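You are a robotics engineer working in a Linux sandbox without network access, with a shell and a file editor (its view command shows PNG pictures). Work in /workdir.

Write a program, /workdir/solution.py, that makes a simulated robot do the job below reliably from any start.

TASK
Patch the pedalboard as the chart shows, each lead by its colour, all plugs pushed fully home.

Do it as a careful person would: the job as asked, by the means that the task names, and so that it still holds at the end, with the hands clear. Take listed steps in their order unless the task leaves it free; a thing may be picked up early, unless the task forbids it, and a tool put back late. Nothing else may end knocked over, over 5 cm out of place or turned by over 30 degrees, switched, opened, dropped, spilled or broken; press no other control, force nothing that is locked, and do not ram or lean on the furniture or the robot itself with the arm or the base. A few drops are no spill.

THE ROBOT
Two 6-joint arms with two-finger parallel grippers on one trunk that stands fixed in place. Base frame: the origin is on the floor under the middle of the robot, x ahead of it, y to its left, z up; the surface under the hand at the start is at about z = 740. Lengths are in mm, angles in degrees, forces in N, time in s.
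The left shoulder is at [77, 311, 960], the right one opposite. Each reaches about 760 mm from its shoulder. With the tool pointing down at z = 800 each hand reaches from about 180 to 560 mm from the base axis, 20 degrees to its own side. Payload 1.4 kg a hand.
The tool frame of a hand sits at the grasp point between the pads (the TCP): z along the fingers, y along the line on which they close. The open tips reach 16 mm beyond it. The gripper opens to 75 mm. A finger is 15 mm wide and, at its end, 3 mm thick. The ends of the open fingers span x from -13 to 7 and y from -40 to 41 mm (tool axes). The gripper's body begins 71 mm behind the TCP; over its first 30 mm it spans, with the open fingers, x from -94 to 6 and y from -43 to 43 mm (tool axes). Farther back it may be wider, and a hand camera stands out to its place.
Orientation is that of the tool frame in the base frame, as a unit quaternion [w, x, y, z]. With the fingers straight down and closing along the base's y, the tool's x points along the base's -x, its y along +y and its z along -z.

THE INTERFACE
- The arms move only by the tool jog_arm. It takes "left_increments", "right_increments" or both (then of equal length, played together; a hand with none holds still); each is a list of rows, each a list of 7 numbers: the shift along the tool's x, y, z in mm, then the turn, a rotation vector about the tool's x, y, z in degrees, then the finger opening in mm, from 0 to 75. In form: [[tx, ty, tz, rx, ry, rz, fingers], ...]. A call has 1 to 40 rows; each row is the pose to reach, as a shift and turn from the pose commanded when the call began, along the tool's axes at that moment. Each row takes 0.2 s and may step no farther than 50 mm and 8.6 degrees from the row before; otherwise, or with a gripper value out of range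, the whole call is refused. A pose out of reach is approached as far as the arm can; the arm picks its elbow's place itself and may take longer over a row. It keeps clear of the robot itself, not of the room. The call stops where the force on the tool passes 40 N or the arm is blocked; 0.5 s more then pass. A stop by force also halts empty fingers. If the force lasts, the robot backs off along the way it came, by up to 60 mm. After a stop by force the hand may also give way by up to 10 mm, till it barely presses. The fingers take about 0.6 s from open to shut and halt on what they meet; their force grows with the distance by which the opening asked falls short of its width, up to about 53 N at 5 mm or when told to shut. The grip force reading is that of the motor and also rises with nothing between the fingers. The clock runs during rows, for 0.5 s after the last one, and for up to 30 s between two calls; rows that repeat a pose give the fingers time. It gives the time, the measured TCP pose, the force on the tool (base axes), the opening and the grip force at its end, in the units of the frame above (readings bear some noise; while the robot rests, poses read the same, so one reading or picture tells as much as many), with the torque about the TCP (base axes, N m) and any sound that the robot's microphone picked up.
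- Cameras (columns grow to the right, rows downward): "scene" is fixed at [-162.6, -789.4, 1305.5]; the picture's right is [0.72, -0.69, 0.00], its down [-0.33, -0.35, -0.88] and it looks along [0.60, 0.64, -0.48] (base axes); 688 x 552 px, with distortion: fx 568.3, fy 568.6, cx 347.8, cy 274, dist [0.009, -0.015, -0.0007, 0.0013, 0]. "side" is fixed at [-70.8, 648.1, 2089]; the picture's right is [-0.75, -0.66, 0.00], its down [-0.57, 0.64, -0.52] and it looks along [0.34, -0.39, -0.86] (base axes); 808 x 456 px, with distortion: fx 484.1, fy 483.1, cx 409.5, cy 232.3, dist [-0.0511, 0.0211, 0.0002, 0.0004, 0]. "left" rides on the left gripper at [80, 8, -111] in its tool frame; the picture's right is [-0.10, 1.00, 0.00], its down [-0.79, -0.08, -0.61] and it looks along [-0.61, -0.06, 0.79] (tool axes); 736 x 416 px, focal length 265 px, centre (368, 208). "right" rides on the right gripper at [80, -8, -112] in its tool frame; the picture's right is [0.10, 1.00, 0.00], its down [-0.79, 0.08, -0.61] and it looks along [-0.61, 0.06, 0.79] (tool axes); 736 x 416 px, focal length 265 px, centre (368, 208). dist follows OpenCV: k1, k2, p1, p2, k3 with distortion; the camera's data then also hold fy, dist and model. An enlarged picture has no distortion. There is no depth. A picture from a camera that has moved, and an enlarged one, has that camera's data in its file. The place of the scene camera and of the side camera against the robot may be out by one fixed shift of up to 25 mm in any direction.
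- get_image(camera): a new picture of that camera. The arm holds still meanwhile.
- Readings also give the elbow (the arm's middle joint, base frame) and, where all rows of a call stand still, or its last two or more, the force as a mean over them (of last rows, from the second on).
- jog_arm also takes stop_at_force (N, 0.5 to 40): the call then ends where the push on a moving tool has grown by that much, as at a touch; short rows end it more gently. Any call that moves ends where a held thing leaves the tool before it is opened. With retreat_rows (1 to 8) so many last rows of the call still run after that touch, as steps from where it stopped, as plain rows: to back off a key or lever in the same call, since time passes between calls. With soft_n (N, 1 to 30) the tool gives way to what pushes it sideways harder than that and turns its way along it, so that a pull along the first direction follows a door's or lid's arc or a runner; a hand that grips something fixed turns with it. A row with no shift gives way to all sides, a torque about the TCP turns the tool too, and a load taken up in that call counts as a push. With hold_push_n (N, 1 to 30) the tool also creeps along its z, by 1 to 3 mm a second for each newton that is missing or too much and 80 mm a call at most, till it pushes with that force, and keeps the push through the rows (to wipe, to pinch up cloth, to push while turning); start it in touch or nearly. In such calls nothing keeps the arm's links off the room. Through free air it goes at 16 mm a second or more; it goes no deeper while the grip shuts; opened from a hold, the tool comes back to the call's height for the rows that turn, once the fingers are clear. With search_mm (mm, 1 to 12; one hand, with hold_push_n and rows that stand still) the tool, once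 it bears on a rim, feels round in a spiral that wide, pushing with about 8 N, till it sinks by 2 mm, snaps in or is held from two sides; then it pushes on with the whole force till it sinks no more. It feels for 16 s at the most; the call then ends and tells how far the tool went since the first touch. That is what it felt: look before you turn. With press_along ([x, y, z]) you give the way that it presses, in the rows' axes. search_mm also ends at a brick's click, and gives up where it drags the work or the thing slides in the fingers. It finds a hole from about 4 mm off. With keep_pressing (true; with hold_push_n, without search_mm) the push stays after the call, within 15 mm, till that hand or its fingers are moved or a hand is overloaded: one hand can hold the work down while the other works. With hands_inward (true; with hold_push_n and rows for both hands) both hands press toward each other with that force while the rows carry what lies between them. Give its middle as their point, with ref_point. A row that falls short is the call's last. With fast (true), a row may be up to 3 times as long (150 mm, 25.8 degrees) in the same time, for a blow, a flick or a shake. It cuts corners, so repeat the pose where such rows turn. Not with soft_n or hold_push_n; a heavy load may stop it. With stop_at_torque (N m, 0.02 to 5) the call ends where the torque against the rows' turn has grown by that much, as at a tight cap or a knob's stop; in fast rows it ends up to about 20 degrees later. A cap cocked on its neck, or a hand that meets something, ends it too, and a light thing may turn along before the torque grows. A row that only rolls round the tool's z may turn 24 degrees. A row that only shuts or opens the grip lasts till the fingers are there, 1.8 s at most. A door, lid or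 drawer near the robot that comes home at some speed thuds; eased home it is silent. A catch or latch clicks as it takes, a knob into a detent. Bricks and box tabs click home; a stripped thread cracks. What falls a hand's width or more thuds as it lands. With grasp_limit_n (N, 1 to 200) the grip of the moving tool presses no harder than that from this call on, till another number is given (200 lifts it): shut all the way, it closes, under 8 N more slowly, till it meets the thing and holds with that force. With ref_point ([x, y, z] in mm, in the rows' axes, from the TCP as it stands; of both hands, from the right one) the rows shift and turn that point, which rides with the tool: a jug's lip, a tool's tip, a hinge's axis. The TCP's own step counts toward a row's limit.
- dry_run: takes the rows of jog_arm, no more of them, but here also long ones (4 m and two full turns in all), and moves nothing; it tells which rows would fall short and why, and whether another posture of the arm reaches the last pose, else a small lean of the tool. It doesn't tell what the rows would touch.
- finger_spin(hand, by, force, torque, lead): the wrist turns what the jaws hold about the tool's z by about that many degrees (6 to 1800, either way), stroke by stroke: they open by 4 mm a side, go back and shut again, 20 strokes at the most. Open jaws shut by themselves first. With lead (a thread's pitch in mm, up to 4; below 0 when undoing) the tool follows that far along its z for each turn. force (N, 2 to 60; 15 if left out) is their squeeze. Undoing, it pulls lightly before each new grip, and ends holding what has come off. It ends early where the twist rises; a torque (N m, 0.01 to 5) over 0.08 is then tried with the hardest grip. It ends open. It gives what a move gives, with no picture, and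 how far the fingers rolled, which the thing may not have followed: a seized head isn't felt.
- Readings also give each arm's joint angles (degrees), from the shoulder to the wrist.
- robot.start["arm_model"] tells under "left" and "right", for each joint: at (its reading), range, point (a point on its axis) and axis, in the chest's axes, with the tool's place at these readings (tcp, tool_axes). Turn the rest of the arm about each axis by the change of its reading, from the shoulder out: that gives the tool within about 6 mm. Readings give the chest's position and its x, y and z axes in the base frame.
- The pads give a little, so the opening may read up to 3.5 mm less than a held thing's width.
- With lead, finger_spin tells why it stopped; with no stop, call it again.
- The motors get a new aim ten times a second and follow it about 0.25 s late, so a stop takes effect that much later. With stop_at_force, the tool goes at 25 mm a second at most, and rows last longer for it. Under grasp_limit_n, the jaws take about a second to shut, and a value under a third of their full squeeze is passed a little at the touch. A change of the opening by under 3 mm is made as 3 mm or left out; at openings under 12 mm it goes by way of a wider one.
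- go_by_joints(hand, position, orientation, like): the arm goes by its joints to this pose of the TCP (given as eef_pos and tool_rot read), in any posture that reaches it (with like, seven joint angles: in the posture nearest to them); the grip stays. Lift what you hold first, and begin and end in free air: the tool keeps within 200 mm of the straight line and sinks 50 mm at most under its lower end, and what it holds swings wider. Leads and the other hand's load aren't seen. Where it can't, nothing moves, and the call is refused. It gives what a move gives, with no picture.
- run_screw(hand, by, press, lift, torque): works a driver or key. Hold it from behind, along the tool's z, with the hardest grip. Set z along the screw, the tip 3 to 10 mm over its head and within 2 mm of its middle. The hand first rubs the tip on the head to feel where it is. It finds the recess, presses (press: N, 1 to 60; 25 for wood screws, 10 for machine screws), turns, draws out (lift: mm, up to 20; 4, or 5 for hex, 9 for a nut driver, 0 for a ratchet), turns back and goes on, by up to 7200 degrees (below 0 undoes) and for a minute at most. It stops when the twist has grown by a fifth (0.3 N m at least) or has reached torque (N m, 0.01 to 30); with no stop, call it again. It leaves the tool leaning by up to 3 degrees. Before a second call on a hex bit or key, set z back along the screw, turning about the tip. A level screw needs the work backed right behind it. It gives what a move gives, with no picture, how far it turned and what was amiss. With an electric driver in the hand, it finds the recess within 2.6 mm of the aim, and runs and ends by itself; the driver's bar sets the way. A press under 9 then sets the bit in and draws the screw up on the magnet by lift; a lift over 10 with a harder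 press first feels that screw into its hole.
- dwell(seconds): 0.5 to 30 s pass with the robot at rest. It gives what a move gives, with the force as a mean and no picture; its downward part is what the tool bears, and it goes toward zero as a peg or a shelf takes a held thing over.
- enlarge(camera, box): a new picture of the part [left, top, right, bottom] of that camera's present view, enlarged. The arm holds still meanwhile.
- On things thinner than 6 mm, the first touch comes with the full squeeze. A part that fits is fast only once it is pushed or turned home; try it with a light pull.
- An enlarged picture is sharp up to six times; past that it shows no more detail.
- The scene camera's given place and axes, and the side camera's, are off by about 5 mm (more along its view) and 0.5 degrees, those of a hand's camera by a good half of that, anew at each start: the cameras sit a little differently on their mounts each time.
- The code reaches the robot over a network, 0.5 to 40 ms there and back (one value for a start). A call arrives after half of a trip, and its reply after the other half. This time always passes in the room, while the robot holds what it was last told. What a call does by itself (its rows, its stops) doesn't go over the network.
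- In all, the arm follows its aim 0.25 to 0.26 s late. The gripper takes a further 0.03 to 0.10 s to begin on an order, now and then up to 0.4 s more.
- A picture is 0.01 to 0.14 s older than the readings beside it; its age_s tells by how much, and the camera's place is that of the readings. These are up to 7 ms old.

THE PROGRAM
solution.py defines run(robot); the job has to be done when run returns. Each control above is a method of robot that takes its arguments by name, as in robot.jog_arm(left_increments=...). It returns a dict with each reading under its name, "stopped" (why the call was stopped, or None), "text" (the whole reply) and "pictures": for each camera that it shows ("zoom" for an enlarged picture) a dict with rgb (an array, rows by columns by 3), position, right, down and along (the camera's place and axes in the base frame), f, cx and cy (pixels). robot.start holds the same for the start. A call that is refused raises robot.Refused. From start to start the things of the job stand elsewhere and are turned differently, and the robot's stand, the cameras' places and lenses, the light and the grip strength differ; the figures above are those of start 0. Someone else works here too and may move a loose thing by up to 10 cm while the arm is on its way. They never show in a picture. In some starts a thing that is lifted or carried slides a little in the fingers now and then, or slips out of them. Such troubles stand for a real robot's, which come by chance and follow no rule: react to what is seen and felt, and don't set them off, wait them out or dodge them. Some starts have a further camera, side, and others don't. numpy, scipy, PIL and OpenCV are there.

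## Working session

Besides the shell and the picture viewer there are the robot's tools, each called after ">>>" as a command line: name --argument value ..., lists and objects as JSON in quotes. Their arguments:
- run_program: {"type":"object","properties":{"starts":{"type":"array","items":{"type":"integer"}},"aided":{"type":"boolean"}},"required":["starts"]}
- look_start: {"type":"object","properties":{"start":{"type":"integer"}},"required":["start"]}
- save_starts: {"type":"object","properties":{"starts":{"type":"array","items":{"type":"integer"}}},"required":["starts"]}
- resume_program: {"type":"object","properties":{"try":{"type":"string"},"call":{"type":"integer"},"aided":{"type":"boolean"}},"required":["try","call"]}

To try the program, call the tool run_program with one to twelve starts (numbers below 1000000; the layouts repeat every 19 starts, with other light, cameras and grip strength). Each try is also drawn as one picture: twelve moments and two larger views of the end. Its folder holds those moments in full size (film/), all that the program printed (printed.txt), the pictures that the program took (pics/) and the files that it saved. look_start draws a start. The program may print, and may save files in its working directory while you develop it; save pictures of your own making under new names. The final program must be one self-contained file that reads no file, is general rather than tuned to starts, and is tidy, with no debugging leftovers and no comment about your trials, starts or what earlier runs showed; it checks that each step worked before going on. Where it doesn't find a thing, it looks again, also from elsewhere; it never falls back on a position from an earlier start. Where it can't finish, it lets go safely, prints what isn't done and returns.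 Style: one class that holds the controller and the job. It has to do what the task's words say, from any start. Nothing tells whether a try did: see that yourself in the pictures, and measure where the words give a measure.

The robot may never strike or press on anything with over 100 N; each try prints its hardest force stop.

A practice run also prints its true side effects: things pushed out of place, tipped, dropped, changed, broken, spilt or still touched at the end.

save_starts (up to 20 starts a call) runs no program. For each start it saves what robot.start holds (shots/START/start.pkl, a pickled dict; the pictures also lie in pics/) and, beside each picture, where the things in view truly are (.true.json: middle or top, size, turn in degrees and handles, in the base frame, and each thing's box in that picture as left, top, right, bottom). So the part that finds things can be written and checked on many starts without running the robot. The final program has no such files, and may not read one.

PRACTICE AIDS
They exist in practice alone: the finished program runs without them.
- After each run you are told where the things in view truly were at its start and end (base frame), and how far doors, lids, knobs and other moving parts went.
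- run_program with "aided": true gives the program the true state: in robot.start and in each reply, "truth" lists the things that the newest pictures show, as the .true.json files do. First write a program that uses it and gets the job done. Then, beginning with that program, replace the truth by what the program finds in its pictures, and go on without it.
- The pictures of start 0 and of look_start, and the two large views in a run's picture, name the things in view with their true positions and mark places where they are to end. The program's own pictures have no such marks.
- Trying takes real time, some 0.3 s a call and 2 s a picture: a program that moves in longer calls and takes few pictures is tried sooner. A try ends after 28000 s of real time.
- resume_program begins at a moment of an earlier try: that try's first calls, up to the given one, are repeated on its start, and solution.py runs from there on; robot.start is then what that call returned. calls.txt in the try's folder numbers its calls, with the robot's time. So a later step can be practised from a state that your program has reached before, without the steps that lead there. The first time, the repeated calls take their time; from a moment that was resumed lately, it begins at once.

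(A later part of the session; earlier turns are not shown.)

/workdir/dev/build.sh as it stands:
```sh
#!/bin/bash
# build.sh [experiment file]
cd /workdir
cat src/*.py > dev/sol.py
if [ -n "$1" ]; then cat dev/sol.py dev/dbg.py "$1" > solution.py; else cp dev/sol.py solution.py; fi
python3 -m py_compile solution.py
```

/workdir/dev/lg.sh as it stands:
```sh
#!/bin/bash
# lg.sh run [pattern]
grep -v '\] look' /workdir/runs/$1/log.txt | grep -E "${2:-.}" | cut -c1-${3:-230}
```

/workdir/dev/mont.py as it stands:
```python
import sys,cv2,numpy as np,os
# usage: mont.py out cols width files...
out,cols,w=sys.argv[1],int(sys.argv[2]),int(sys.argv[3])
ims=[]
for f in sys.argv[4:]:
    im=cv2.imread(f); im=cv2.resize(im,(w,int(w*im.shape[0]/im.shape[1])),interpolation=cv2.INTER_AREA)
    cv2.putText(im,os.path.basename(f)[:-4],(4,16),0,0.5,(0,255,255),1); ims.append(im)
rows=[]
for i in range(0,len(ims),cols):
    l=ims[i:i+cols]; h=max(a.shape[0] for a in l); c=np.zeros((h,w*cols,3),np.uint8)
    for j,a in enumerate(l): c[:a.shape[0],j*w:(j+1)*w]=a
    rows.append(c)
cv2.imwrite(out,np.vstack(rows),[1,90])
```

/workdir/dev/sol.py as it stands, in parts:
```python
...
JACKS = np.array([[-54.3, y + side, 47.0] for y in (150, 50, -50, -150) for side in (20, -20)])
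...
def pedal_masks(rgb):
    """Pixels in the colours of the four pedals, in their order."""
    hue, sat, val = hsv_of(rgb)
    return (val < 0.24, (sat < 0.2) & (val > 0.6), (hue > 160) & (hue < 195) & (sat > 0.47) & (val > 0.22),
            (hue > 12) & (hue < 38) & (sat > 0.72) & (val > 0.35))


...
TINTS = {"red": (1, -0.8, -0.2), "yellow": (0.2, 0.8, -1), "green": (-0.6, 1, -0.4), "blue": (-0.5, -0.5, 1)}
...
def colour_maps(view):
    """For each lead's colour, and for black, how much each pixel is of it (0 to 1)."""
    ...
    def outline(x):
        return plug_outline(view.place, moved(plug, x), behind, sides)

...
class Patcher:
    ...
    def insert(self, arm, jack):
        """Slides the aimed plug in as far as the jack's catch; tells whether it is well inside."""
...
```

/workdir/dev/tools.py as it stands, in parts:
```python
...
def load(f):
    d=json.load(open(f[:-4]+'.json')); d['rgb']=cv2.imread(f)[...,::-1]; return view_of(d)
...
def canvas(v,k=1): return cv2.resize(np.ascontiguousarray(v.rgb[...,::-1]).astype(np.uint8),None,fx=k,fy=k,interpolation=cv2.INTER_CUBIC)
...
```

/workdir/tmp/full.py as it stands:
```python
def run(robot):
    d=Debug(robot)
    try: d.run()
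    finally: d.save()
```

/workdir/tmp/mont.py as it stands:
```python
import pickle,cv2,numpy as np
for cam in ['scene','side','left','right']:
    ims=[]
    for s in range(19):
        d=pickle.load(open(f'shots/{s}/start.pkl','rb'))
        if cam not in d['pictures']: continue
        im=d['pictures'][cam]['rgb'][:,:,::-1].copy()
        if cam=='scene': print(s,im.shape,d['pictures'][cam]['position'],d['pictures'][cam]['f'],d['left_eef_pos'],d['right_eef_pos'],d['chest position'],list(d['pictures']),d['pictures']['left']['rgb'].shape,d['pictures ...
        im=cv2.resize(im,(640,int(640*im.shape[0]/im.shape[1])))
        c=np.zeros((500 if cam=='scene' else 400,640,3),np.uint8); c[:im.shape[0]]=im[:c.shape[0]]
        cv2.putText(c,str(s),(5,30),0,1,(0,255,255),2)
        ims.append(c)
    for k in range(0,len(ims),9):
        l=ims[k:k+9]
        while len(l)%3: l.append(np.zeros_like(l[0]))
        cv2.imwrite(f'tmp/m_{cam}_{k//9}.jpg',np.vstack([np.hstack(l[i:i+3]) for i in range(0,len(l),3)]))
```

>>> run_program --starts '[2,7,15,16]' --aided true

```text
start 2: the program ran to its end; ended at 17 s after 12 calls; force stops 0; side effects: none; picture: runs/027_start2/film.png
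truly, at the start (base frame, mm): red pedal lead middle [378.0, 569.0, 743.0]; red patch plug middle [275.0, 529.0, 747.0], turned -58.0 degrees; red patch plug middle [297.0, 493.0, 747.0], turned -58.0 degrees; yellow pedal lead middle [454.0, -501.0, 743.0]; yellow patch plug middle [364.0, -434.0, 747.0], turned -116.0 degrees; yellow patch plug middle [347.0, -472.0, 747.0], turned -116.0 degrees; green pedal lead middle [520.0, -572.0, 745.0]; green patch plug middle [411.0, -554.0, 747.0], turned -91.0 degrees; green patch plug middle [410.0, -592.0, 747.0], turned -89.0 degrees; blue pedal lead middle [587.0, 494.0, 743.0]; blue patch plug middle [479.0, 468.0, 747.0], turned -66.0 degrees; blue patch plug middle [497.0, 430.0, 747.0], turned -66.0 degrees; pedalboard middle [447.0, -43.0, 789.0], turned -105.0 degrees; patching work board middle [432.0, -39.0, 751.0], turned -105.0 degrees
truly, at the end (base frame, mm): red pedal lead middle [378.0, 569.0, 743.0]; red patch plug middle [275.0, 529.0, 747.0], turned -58.0 degrees; red patch plug middle [297.0, 493.0, 747.0], turned -58.0 degrees; yellow pedal lead middle [454.0, -501.0, 743.0]; yellow patch plug middle [364.0, -434.0, 747.0], turned -116.0 degrees; yellow patch plug middle [347.0, -472.0, 747.0], turned -116.0 degrees; green pedal lead middle [520.0, -572.0, 745.0]; green patch plug middle [411.0, -554.0, 747.0], turned -91.0 degrees; green patch plug middle [410.0, -592.0, 747.0], turned -89.0 degrees; blue pedal lead middle [587.0, 494.0, 743.0]; blue patch plug middle [479.0, 468.0, 747.0], turned -66.0 degrees; blue patch plug middle [497.0, 430.0, 747.0], turned -66.0 degrees; pedalboard middle [447.0, -43.0, 789.0], turned -105.0 degrees; patching work board middle [432.0, -39.0, 751.0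], turned -105.0 degrees; patch chart middle [801.0, -124.0, 873.0], turned -89.0 degrees

start 7: the program ran to its end; ended at 15 s after 12 calls; force stops 0; side effects: none; picture: runs/027_start7/film.png
truly, at the start (base frame, mm): red pedal lead middle [643.0, 625.0, 743.0]; red patch plug middle [538.0, 661.0, 747.0], turned -99.0 degrees; red patch plug middle [532.0, 620.0, 747.0], turned -99.0 degrees; yellow pedal lead middle [679.0, -311.0, 743.0]; yellow patch plug middle [574.0, -275.0, 747.0], turned -98.0 degrees; yellow patch plug middle [568.0, -317.0, 747.0], turned -98.0 degrees; green pedal lead middle [553.0, -369.0, 743.0]; green patch plug middle [442.0, -366.0, 747.0], turned -81.0 degrees; green patch plug middle [449.0, -408.0, 747.0], turned -81.0 degrees; blue pedal lead middle [557.0, 576.0, 743.0]; blue patch plug middle [446.0, 592.0, 747.0], turned -81.0 degrees; blue patch plug middle [452.0, 550.0, 747.0], turned -81.0 degrees; pedalboard middle [513.0, 130.0, 789.0], turned -102.0 degrees; patching work board middle [499.0, 133.0, 751.0], turned -102.0 degrees
truly, at the end (base frame, mm): red pedal lead middle [643.0, 625.0, 743.0]; red patch plug middle [538.0, 661.0, 747.0], turned -99.0 degrees; red patch plug middle [532.0, 620.0, 747.0], turned -99.0 degrees; yellow pedal lead middle [679.0, -311.0, 743.0]; yellow patch plug middle [574.0, -275.0, 747.0], turned -98.0 degrees; yellow patch plug middle [568.0, -317.0, 747.0], turned -98.0 degrees; green pedal lead middle [553.0, -369.0, 743.0]; green patch plug middle [442.0, -366.0, 747.0], turned -81.0 degrees; green patch plug middle [449.0, -408.0, 747.0], turned -81.0 degrees; blue pedal lead middle [557.0, 576.0, 743.0]; blue patch plug middle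 [446.0, 592.0, 747.0], turned -81.0 degrees; blue patch plug middle [452.0, 550.0, 747.0], turned -81.0 degrees; pedalboard middle [513.0, 130.0, 789.0], turned -102.0 degrees; patching work board middle [499.0, 133.0, 751.0], turned -102.0 degrees; patch chart middle [814.0, 51.0, 873.0], turned -101.0 degrees

start 15: the program ran to its end; ended at 16 s after 12 calls; force stops 0; side effects: none; picture: runs/027_start15/film.png
truly, at the start (base frame, mm): red pedal lead middle [629.0, 436.0, 743.0]; red patch plug middle [520.0, 459.0, 747.0], turned -91.0 degrees; red patch plug middle [519.0, 417.0, 747.0], turned -91.0 degrees; yellow pedal lead middle [671.0, -521.0, 743.0]; yellow patch plug middle [560.0, -528.0, 747.0], turned -75.0 degrees; yellow patch plug middle [571.0, -569.0, 747.0], turned -75.0 degrees; green pedal lead middle [469.0, -640.0, 743.0]; green patch plug middle [383.0, -570.0, 747.0], turned -118.0 degrees; green patch plug middle [363.0, -607.0, 747.0], turned -119.0 degrees; blue pedal lead middle [480.0, 301.0, 743.0]; blue patch plug middle [394.0, 371.0, 747.0], turned -119.0 degrees; blue patch plug middle [374.0, 335.0, 747.0], turned -119.0 degrees
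truly, at the end (base frame, mm): red pedal lead middle [629.0, 436.0, 743.0]; red patch plug middle [520.0, 459.0, 747.0], turned -91.0 degrees; red patch plug middle [519.0, 417.0, 747.0], turned -91.0 degrees; yellow pedal lead middle [671.0, -521.0, 743.0]; yellow patch plug middle [560.0, -528.0, 747.0], turned -75.0 degrees; yellow patch plug middle [571.0, -569.0, 747.0], turned -75.0 degrees; green pedal lead middle [469.0, -640.0, 743.0]; green patch plug middle [383.0, -570.0, 747.0], turned -118.0 degrees; green patch plug middle [363.0, -607.0, 747.0], turned -119.0 degrees; blue pedal lead middle [480.0, 301.0, 743.0]; blue patch plug middle [394.0, 371.0, 747.0], turned -119.0 degrees; blue patch plug middle [374.0, 335.0, 747.0], turned -119.0 degrees; pedalboard middle [516.0, -152.0, 789.0], turned -87.0 degrees; patching work board middle [501.0, -153.0, 751.0], turned -87.0 degrees; patch chart middle [826.0, -81.0, 873.0], turned -85.0 degrees

start 16: the program ran to its end; ended at 15 s after 12 calls; force stops 0; side effects: none; picture: runs/027_start16/film.png
truly, at the start (base frame, mm): red pedal lead middle [526.0, 573.0, 743.0]; red patch plug middle [415.0, 563.0, 747.0], turned -74.0 degrees; red patch plug middle [427.0, 522.0, 747.0], turned -74.0 degrees; yellow pedal lead middle [406.0, -552.0, 749.0]; yellow patch plug middle [323.0, -479.0, 747.0], turned -121.0 degrees; yellow patch plug middle [302.0, -515.0, 747.0], turned -121.0 degrees; green pedal lead middle [539.0, -515.0, 743.0]; green patch plug middle [431.0, -537.0, 747.0], turned -68.0 degrees; green patch plug middle [446.0, -576.0, 747.0], turned -68.0 degrees; blue pedal lead middle [519.0, 494.0, 743.0]; blue patch plug middle [411.0, 469.0,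 747.0], turned -66.0 degrees; blue patch plug middle [428.0, 430.0, 747.0], turned -66.0 degrees; pedalboard middle [422.0, -27.0, 789.0], turned -83.0 degrees; patching work board middle [408.0, -29.0, 751.0], turned -83.0 degrees
truly, at the end (base frame, mm): red pedal lead middle [526.0, 573.0, 743.0]; red patch plug middle [415.0, 563.0, 747.0], turned -74.0 degrees; red patch plug middle [427.0, 522.0, 747.0], turned -74.0 degrees; yellow pedal lead middle [406.0, -552.0, 749.0]; yellow patch plug middle [323.0, -479.0, 747.0], turned -121.0 degrees; yellow patch plug middle [302.0, -515.0, 747.0], turned -121.0 degrees; green pedal lead middle [539.0, -515.0, 743.0]; green patch plug middle [431.0, -537.0, 747.0], turned -68.0 degrees; green patch plug middle [446.0, -576.0, 747.0], turned -68.0 degrees; blue pedal lead middle [519.0, 494.0, 743.0]; blue patch plug middle [411.0, 469.0, 747.0], turned -66.0 degrees; blue patch plug middle [428.0, 430.0, 747.0], turned -66.0 degrees; pedalboard middle [422.0, -27.0, 789.0], turned -83.0 degrees; patching work board middle [408.0, -29.0, 751.0], turned -83.0 degrees; patch chart middle [777.0, -95.0, 873.0], turned -87.0 degrees
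```

```bash
cd /workdir; ls -lt --time-style=full-iso runs | head -5; for r in runs/027*; do dev/lg.sh $(basename $r) 'True|False|NOTE|guess|board' 150; done; python3 dev/mont.py tmp/a.jpg 3 560 runs/027*/pics/*zoom.png
```

```text
total 128
drwxr-xr-x 4 agent agent 4096 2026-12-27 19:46:55.270428498 +0000 027_start15
drwxr-xr-x 4 agent agent 4096 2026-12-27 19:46:54.766428482 +0000 027_start2
drwxr-xr-x 4 agent agent 4096 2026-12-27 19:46:54.614428477 +0000 027_start16
drwxr-xr-x 4 agent agent 4096 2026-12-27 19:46:54.178428464 +0000 027_start7
[3] guess guess=[ 510 -160    0] score=0.73
[3] board step=[ 0.94  0.49 -1.75  2.96  0.09 -2.78] agree=299 sought=334 sd=[0.14 0.26 0.08 0.29 0.3  0.55]
[3] True
[4] True
[7] True
[10] True
[3] guess guess=[430 -30   0] score=0.67
[3] board step=[ 1.36  1.01 -6.29 24.97  3.89  2.13] agree=156 sought=184 sd=[0.11 0.22 0.08 0.27 0.21 0.46]
[3] True
[4] True
[7] True
[10] True
[3] guess guess=[450 -40 -15] score=0.7
[3] board step=[ 0.61  0.44 -1.65  3.04  6.59 -4.83] agree=302 sought=334 sd=[0.11 0.22 0.07 0.19 0.18 0.33]
[3] True
[4] True
[7] True
[10] True
[3] guess guess=[520 150 -10] score=0.83
[3] board step=[-1.62 -0.47 -1.91 -1.99  5.48  1.56] agree=393 sought=418 sd=[0.09 0.25 0.06 0.17 0.16 0.3 ]
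[3] True
[4] True
[7] True
[10] True
```

View /workdir/tmp/a.jpg

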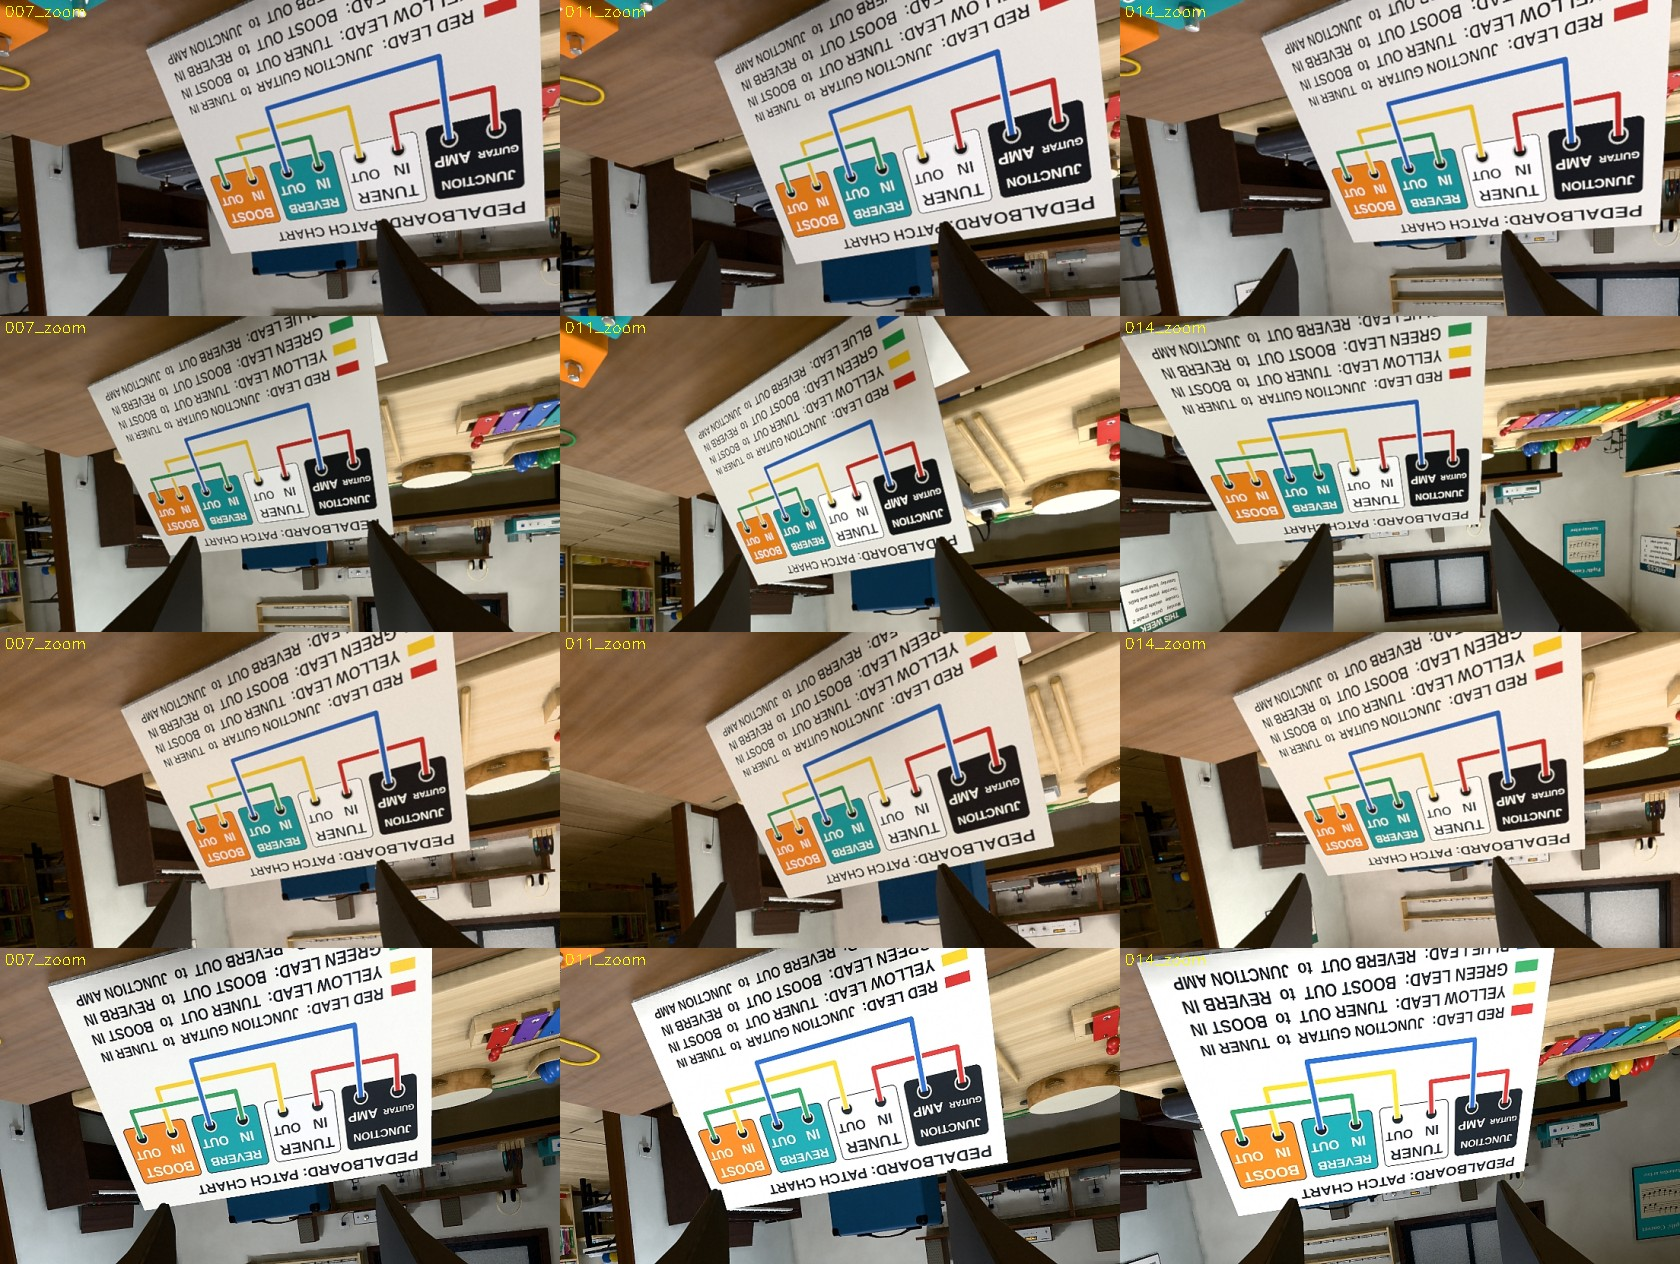

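```bash
cd /workdir && cat > src/c_read.py <<'E'


# ---------------------------------------------------------------- the chart

def patches(mask):
    """The outlines, areas and middles of the largest connected parts of a mask, the largest first."""
    outlines = cv2.findContours(mask.astype(np.uint8), cv2.RETR_CCOMP, cv2.CHAIN_APPROX_NONE)[0]
    parts = [Record(outline=outline, area=-cv2.contourArea(outline, True), middle=outline[:, 0].mean(0)) for outline in outlines]
    return sorted((part for part in parts if part.area > 3), key=lambda part: -part.area)[:12]


def read_chart(view):
    """The two jacks of each colour, told by the lines that run into the chart's row of pedals; or None."""
    maps, pedals = colour_maps(view), pedal_masks(view.rgb)
    for first, third, last in product(*map(patches, (maps["black"] > 0.5, pedals[2], pedals[3]))):
        row = last.middle - first.middle
        if (np.linalg.norm(first.middle + 0.69 * row - third.middle) > 0.1 * np.linalg.norm(row)
                or not all(0.02 < icon.area / (row @ row) < 0.2 for icon in (first, third, last))):
            continue
        strip = np.zeros(view.rgb.shape[:2], np.uint8)
        cv2.fillConvexPoly(strip, cv2.convexHull(np.vstack([icon.outline for icon in (first, third, last)])), 1)
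        ends = sorted((end.middle @ row / (row @ row), colour) for colour in TINTS for end in patches(maps[colour] * strip > 0.5)[:2])
        steps = np.diff([along for along, _ in ends])
        if len(ends) == len(JACKS) and 0.07 < steps.min() and steps.max() < 0.29:
            return {colour: tuple(jack for jack, end in enumerate(ends) if end[1] == colour) for colour in TINTS}
    return None
E
dev/build.sh tmp/full.py; python3 - <<'E'
import sys; sys.path.insert(0,'/workdir/dev')
from tools import *
import time
for f in sorted(glob.glob('runs/027*/pics/*.png')):
    if '/000' in f: continue
    t=time.time(); r=read_chart(load(f)); print(f[9:],r and list(r.values()),round(time.time()-t,2))
E
```

```text
start15/pics/004_left.png None 0.03
start15/pics/006_left.png None 0.04
start15/pics/007_zoom.png [(0, 2), (3, 6), (4, 7), (1, 5)] 0.04
start15/pics/010_left.png None 0.04
start15/pics/011_zoom.png [(0, 2), (3, 6), (4, 7), (1, 5)] 0.04
start15/pics/013_left.png None 0.03
start15/pics/014_zoom.png [(0, 2), (3, 6), (4, 7), (1, 5)] 0.04
start16/pics/004_left.png None 0.03
start16/pics/006_left.png None 0.03
start16/pics/007_zoom.png None 0.04
start16/pics/010_left.png None 0.03
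start16/pics/011_zoom.png None 0.04
start16/pics/013_left.png None 0.03
start16/pics/014_zoom.png [(0, 2), (3, 6), (4, 7), (1, 5)] 0.04
start2/pics/004_left.png None 0.03
start2/pics/006_left.png None 0.04
start2/pics/007_zoom.png [(0, 2), (3, 6), (4, 7), (1, 5)] 0.04
start2/pics/010_left.png None 0.03
start2/pics/011_zoom.png [(0, 2), (3, 6), (4, 7), (1, 5)] 0.03
start2/pics/013_left.png None 0.03
start2/pics/014_zoom.png [(0, 2), (3, 6), (4, 7), (1, 5)] 0.04
start7/pics/004_left.png None 0.03
start7/pics/006_left.png [(0, 2), (3, 6), (4, 7), (1, 5)] 0.03
start7/pics/007_zoom.png [(0, 2), (3, 6), (4, 7), (1, 5)] 0.04
start7/pics/010_left.png None 0.04
start7/pics/011_zoom.png [(0, 2), (3, 6), (4, 7), (1, 5)] 0.04
start7/pics/013_left.png [(0, 2), (3, 6), (4, 7), (1, 5)] 0.04
start7/pics/014_zoom.png [(0, 2), (3, 6), (4, 7), (1, 5)] 0.04
```

```bash
cd /workdir && python3 - <<'E'
import sys; sys.path.insert(0,'/workdir/dev')
from tools import *
ims=[]
for f in ('007','011'):
    v=load(f'runs/027_start16/pics/{f}_zoom.png'); maps=colour_maps(v); ped=pedal_masks(v.rgb)
    im=np.full(v.rgb.shape,128,np.uint8)
    for m,c in ((maps['black']>.5,(0,0,0)),(ped[2],(160,160,0)),(ped[3],(0,120,255)),(maps['red']>.5,(0,0,255)),(maps['yellow']>.5,(0,255,255)),(maps['green']>.5,(0,255,0)),(maps['blue']>.5,(255,0,0))): im[m]=c
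    ims.append(np.hstack([canvas(v),im])); print(v.f,[(p.middle.round(),p.area) for p in patches(maps['black']>.5)])
cv2.imwrite('tmp/a.jpg',np.vstack(ims))
E
```

```text
441.2 [(array([514., 341.]), 23809.5), (array([188., 310.]), 16947.0), (array([ 52., 303.]), 11910.5), (array([626., 238.]), 11181.0), (array([448., 214.]), 5602.5), (array([214.,  33.]), 4562.5), (array([ 10., 352.]), 745.0), (array([398., 374.]), 696.0), (array([  9., 311.]), 671.5), (array([400., 399.]), 567.0), (array([ 11., 387.]), 545.5), (array([694., 267.]), 439.5)]
492.4 [(array([585., 344.]), 32389.5), (array([214., 346.]), 15210.5), (array([462., 234.]), 6057.0), (array([282.,  44.]), 4591.0), (array([ 79., 374.]), 3066.0), (array([ 71., 338.]), 2679.5), (array([ 60., 406.]), 1000.5), (array([ 11., 355.]), 299.5), (array([709.,  34.]), 269.5), (array([114., 404.]), 223.0), (array([  3., 373.]), 211.0), (array([194., 240.]), 197.0)]
```

View /workdir/tmp/a.jpg

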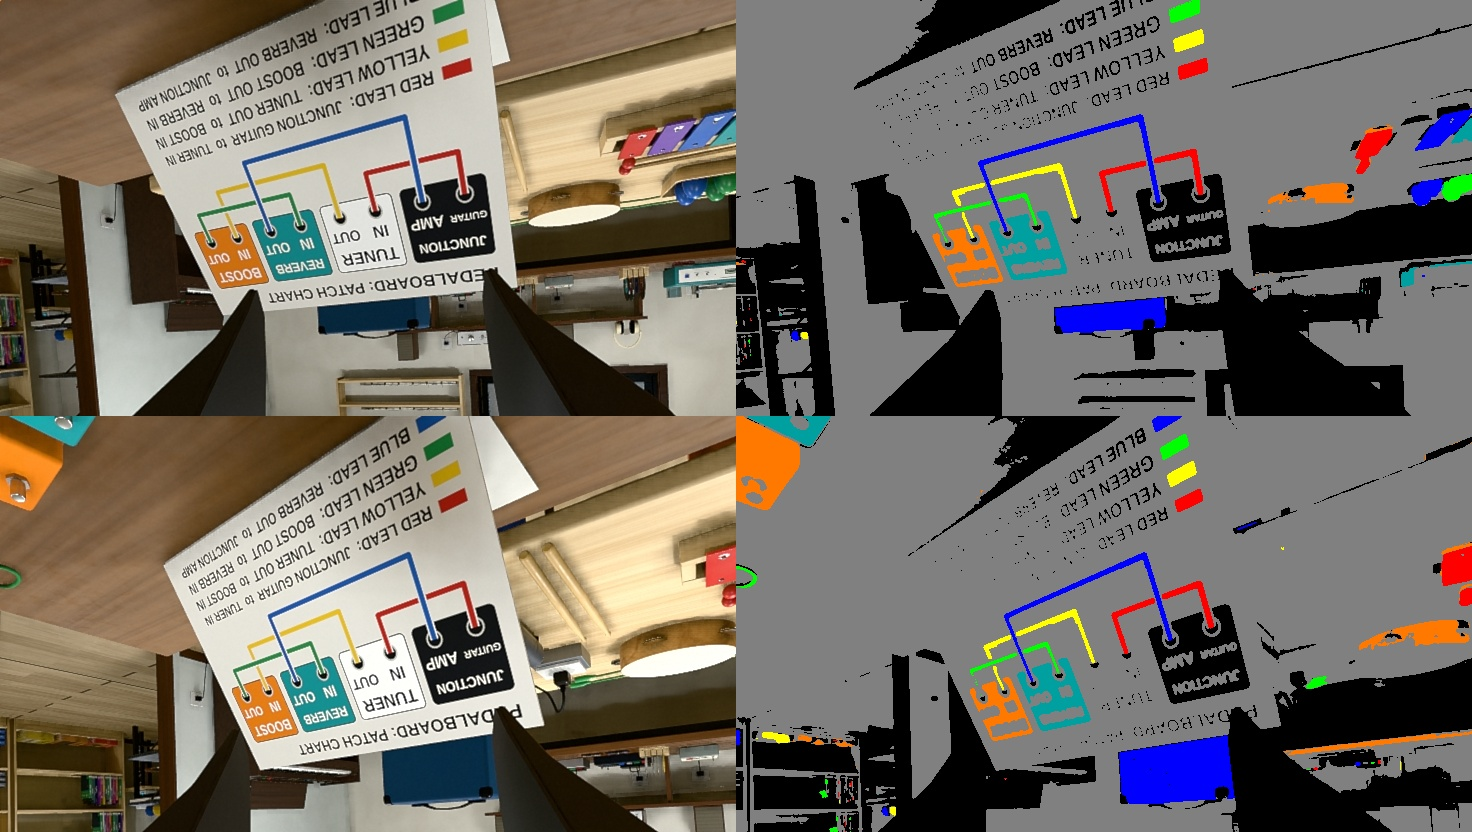

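```bash
cd /workdir && cat > src/c_read.py <<'E'


# ---------------------------------------------------------------- the chart

def patches(mask):
    """The outlines, areas and middles of the largest connected parts of a mask, the largest first."""
    mask = cv2.morphologyEx(mask.astype(np.uint8), cv2.MORPH_CLOSE, np.ones((3, 3), np.uint8))
    outlines = cv2.findContours(mask, cv2.RETR_CCOMP, cv2.CHAIN_APPROX_NONE)[0]
    parts = [Record(outline=outline, area=-cv2.contourArea(outline, True), middle=outline[:, 0].mean(0)) for outline in outlines]
    return sorted((part for part in parts if part.area > 3), key=lambda part: -part.area)[:12]


def pedal_rows(view):
    """What may be the chart's row of pedals: its outline, and the pixels from its first pedal to its last."""
    pedals, rows = pedal_masks(view.rgb), []
    for first, third, last in product(*map(patches, (colour_maps(view)["black"] > 0.5, pedals[2], pedals[3]))):
        span = last.middle - first.middle
        if (np.linalg.norm(first.middle + 0.7 * span - third.middle) < 0.1 * np.linalg.norm(span)
                and all(0.015 < icon.area / (span @ span) < 0.2 for icon in (first, third, last))):
            rows.append(Record(outline=cv2.convexHull(np.vstack([icon.outline for icon in (first, third, last)])),
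                               middle=first.middle + 0.47 * span, span=span))
    return rows


def wiring(view):
    """The two jacks of each colour, told by the lines that run into the chart's row of pedals; or None."""
    maps = colour_maps(view)
    for row in pedal_rows(view):
        strip = cv2.fillConvexPoly(np.zeros(view.rgb.shape[:2], np.uint8), row.outline, 1)
        strip = cv2.dilate(strip, np.ones((5, 5), np.uint8))
        ends = sorted((end.middle @ row.span / (row.span @ row.span), colour)
                      for colour in TINTS for end in patches(maps[colour] * strip > 0.5)[:2])
        steps = np.diff([along for along, _ in ends])
        if len(ends) == len(JACKS) and 0.07 < steps.min() and steps.max() < 0.29:
            return {colour: tuple(jack for jack, end in enumerate(ends) if end[1] == colour) for colour in TINTS}
    return None
E
dev/build.sh tmp/full.py; python3 - <<'E'
import sys; sys.path.insert(0,'/workdir/dev')
from tools import *
import time
for f in sorted(glob.glob('runs/027*/pics/*.png')):
    if '/000' in f or '004' in f: continue
    t=time.time(); v=load(f); r=wiring(v); print(f[9:],len(pedal_rows(v)),r and list(r.values()))
E
```

```text
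start15/pics/006_left.png 2 None
start15/pics/007_zoom.png 1 [(0, 2), (3, 6), (4, 7), (1, 5)]
start15/pics/010_left.png 0 None
start15/pics/011_zoom.png 1 [(0, 2), (3, 6), (4, 7), (1, 5)]
start15/pics/013_left.png 0 None
start15/pics/014_zoom.png 1 [(0, 2), (3, 6), (4, 7), (1, 5)]
start16/pics/006_left.png 1 None
start16/pics/007_zoom.png 1 [(0, 2), (3, 6), (4, 7), (1, 5)]
start16/pics/010_left.png 0 None
start16/pics/011_zoom.png 1 None
start16/pics/013_left.png 2 None
start16/pics/014_zoom.png 2 [(0, 2), (3, 6), (4, 7), (1, 5)]
start2/pics/006_left.png 0 None
start2/pics/007_zoom.png 1 [(0, 2), (3, 6), (4, 7), (1, 5)]
start2/pics/010_left.png 0 None
start2/pics/011_zoom.png 1 [(0, 2), (3, 6), (4, 7), (1, 5)]
start2/pics/013_left.png 0 None
start2/pics/014_zoom.png 1 [(0, 2), (3, 6), (4, 7), (1, 5)]
start7/pics/006_left.png 1 [(0, 2), (3, 6), (4, 7), (1, 5)]
start7/pics/007_zoom.png 1 [(0, 2), (3, 6), (4, 7), (1, 5)]
start7/pics/010_left.png 0 None
start7/pics/011_zoom.png 1 [(0, 2), (3, 6), (4, 7), (1, 5)]
start7/pics/013_left.png 1 [(0, 2), (3, 6), (4, 7), (1, 5)]
start7/pics/014_zoom.png 2 [(0, 2), (3, 6), (4, 7), (1, 5)]
```

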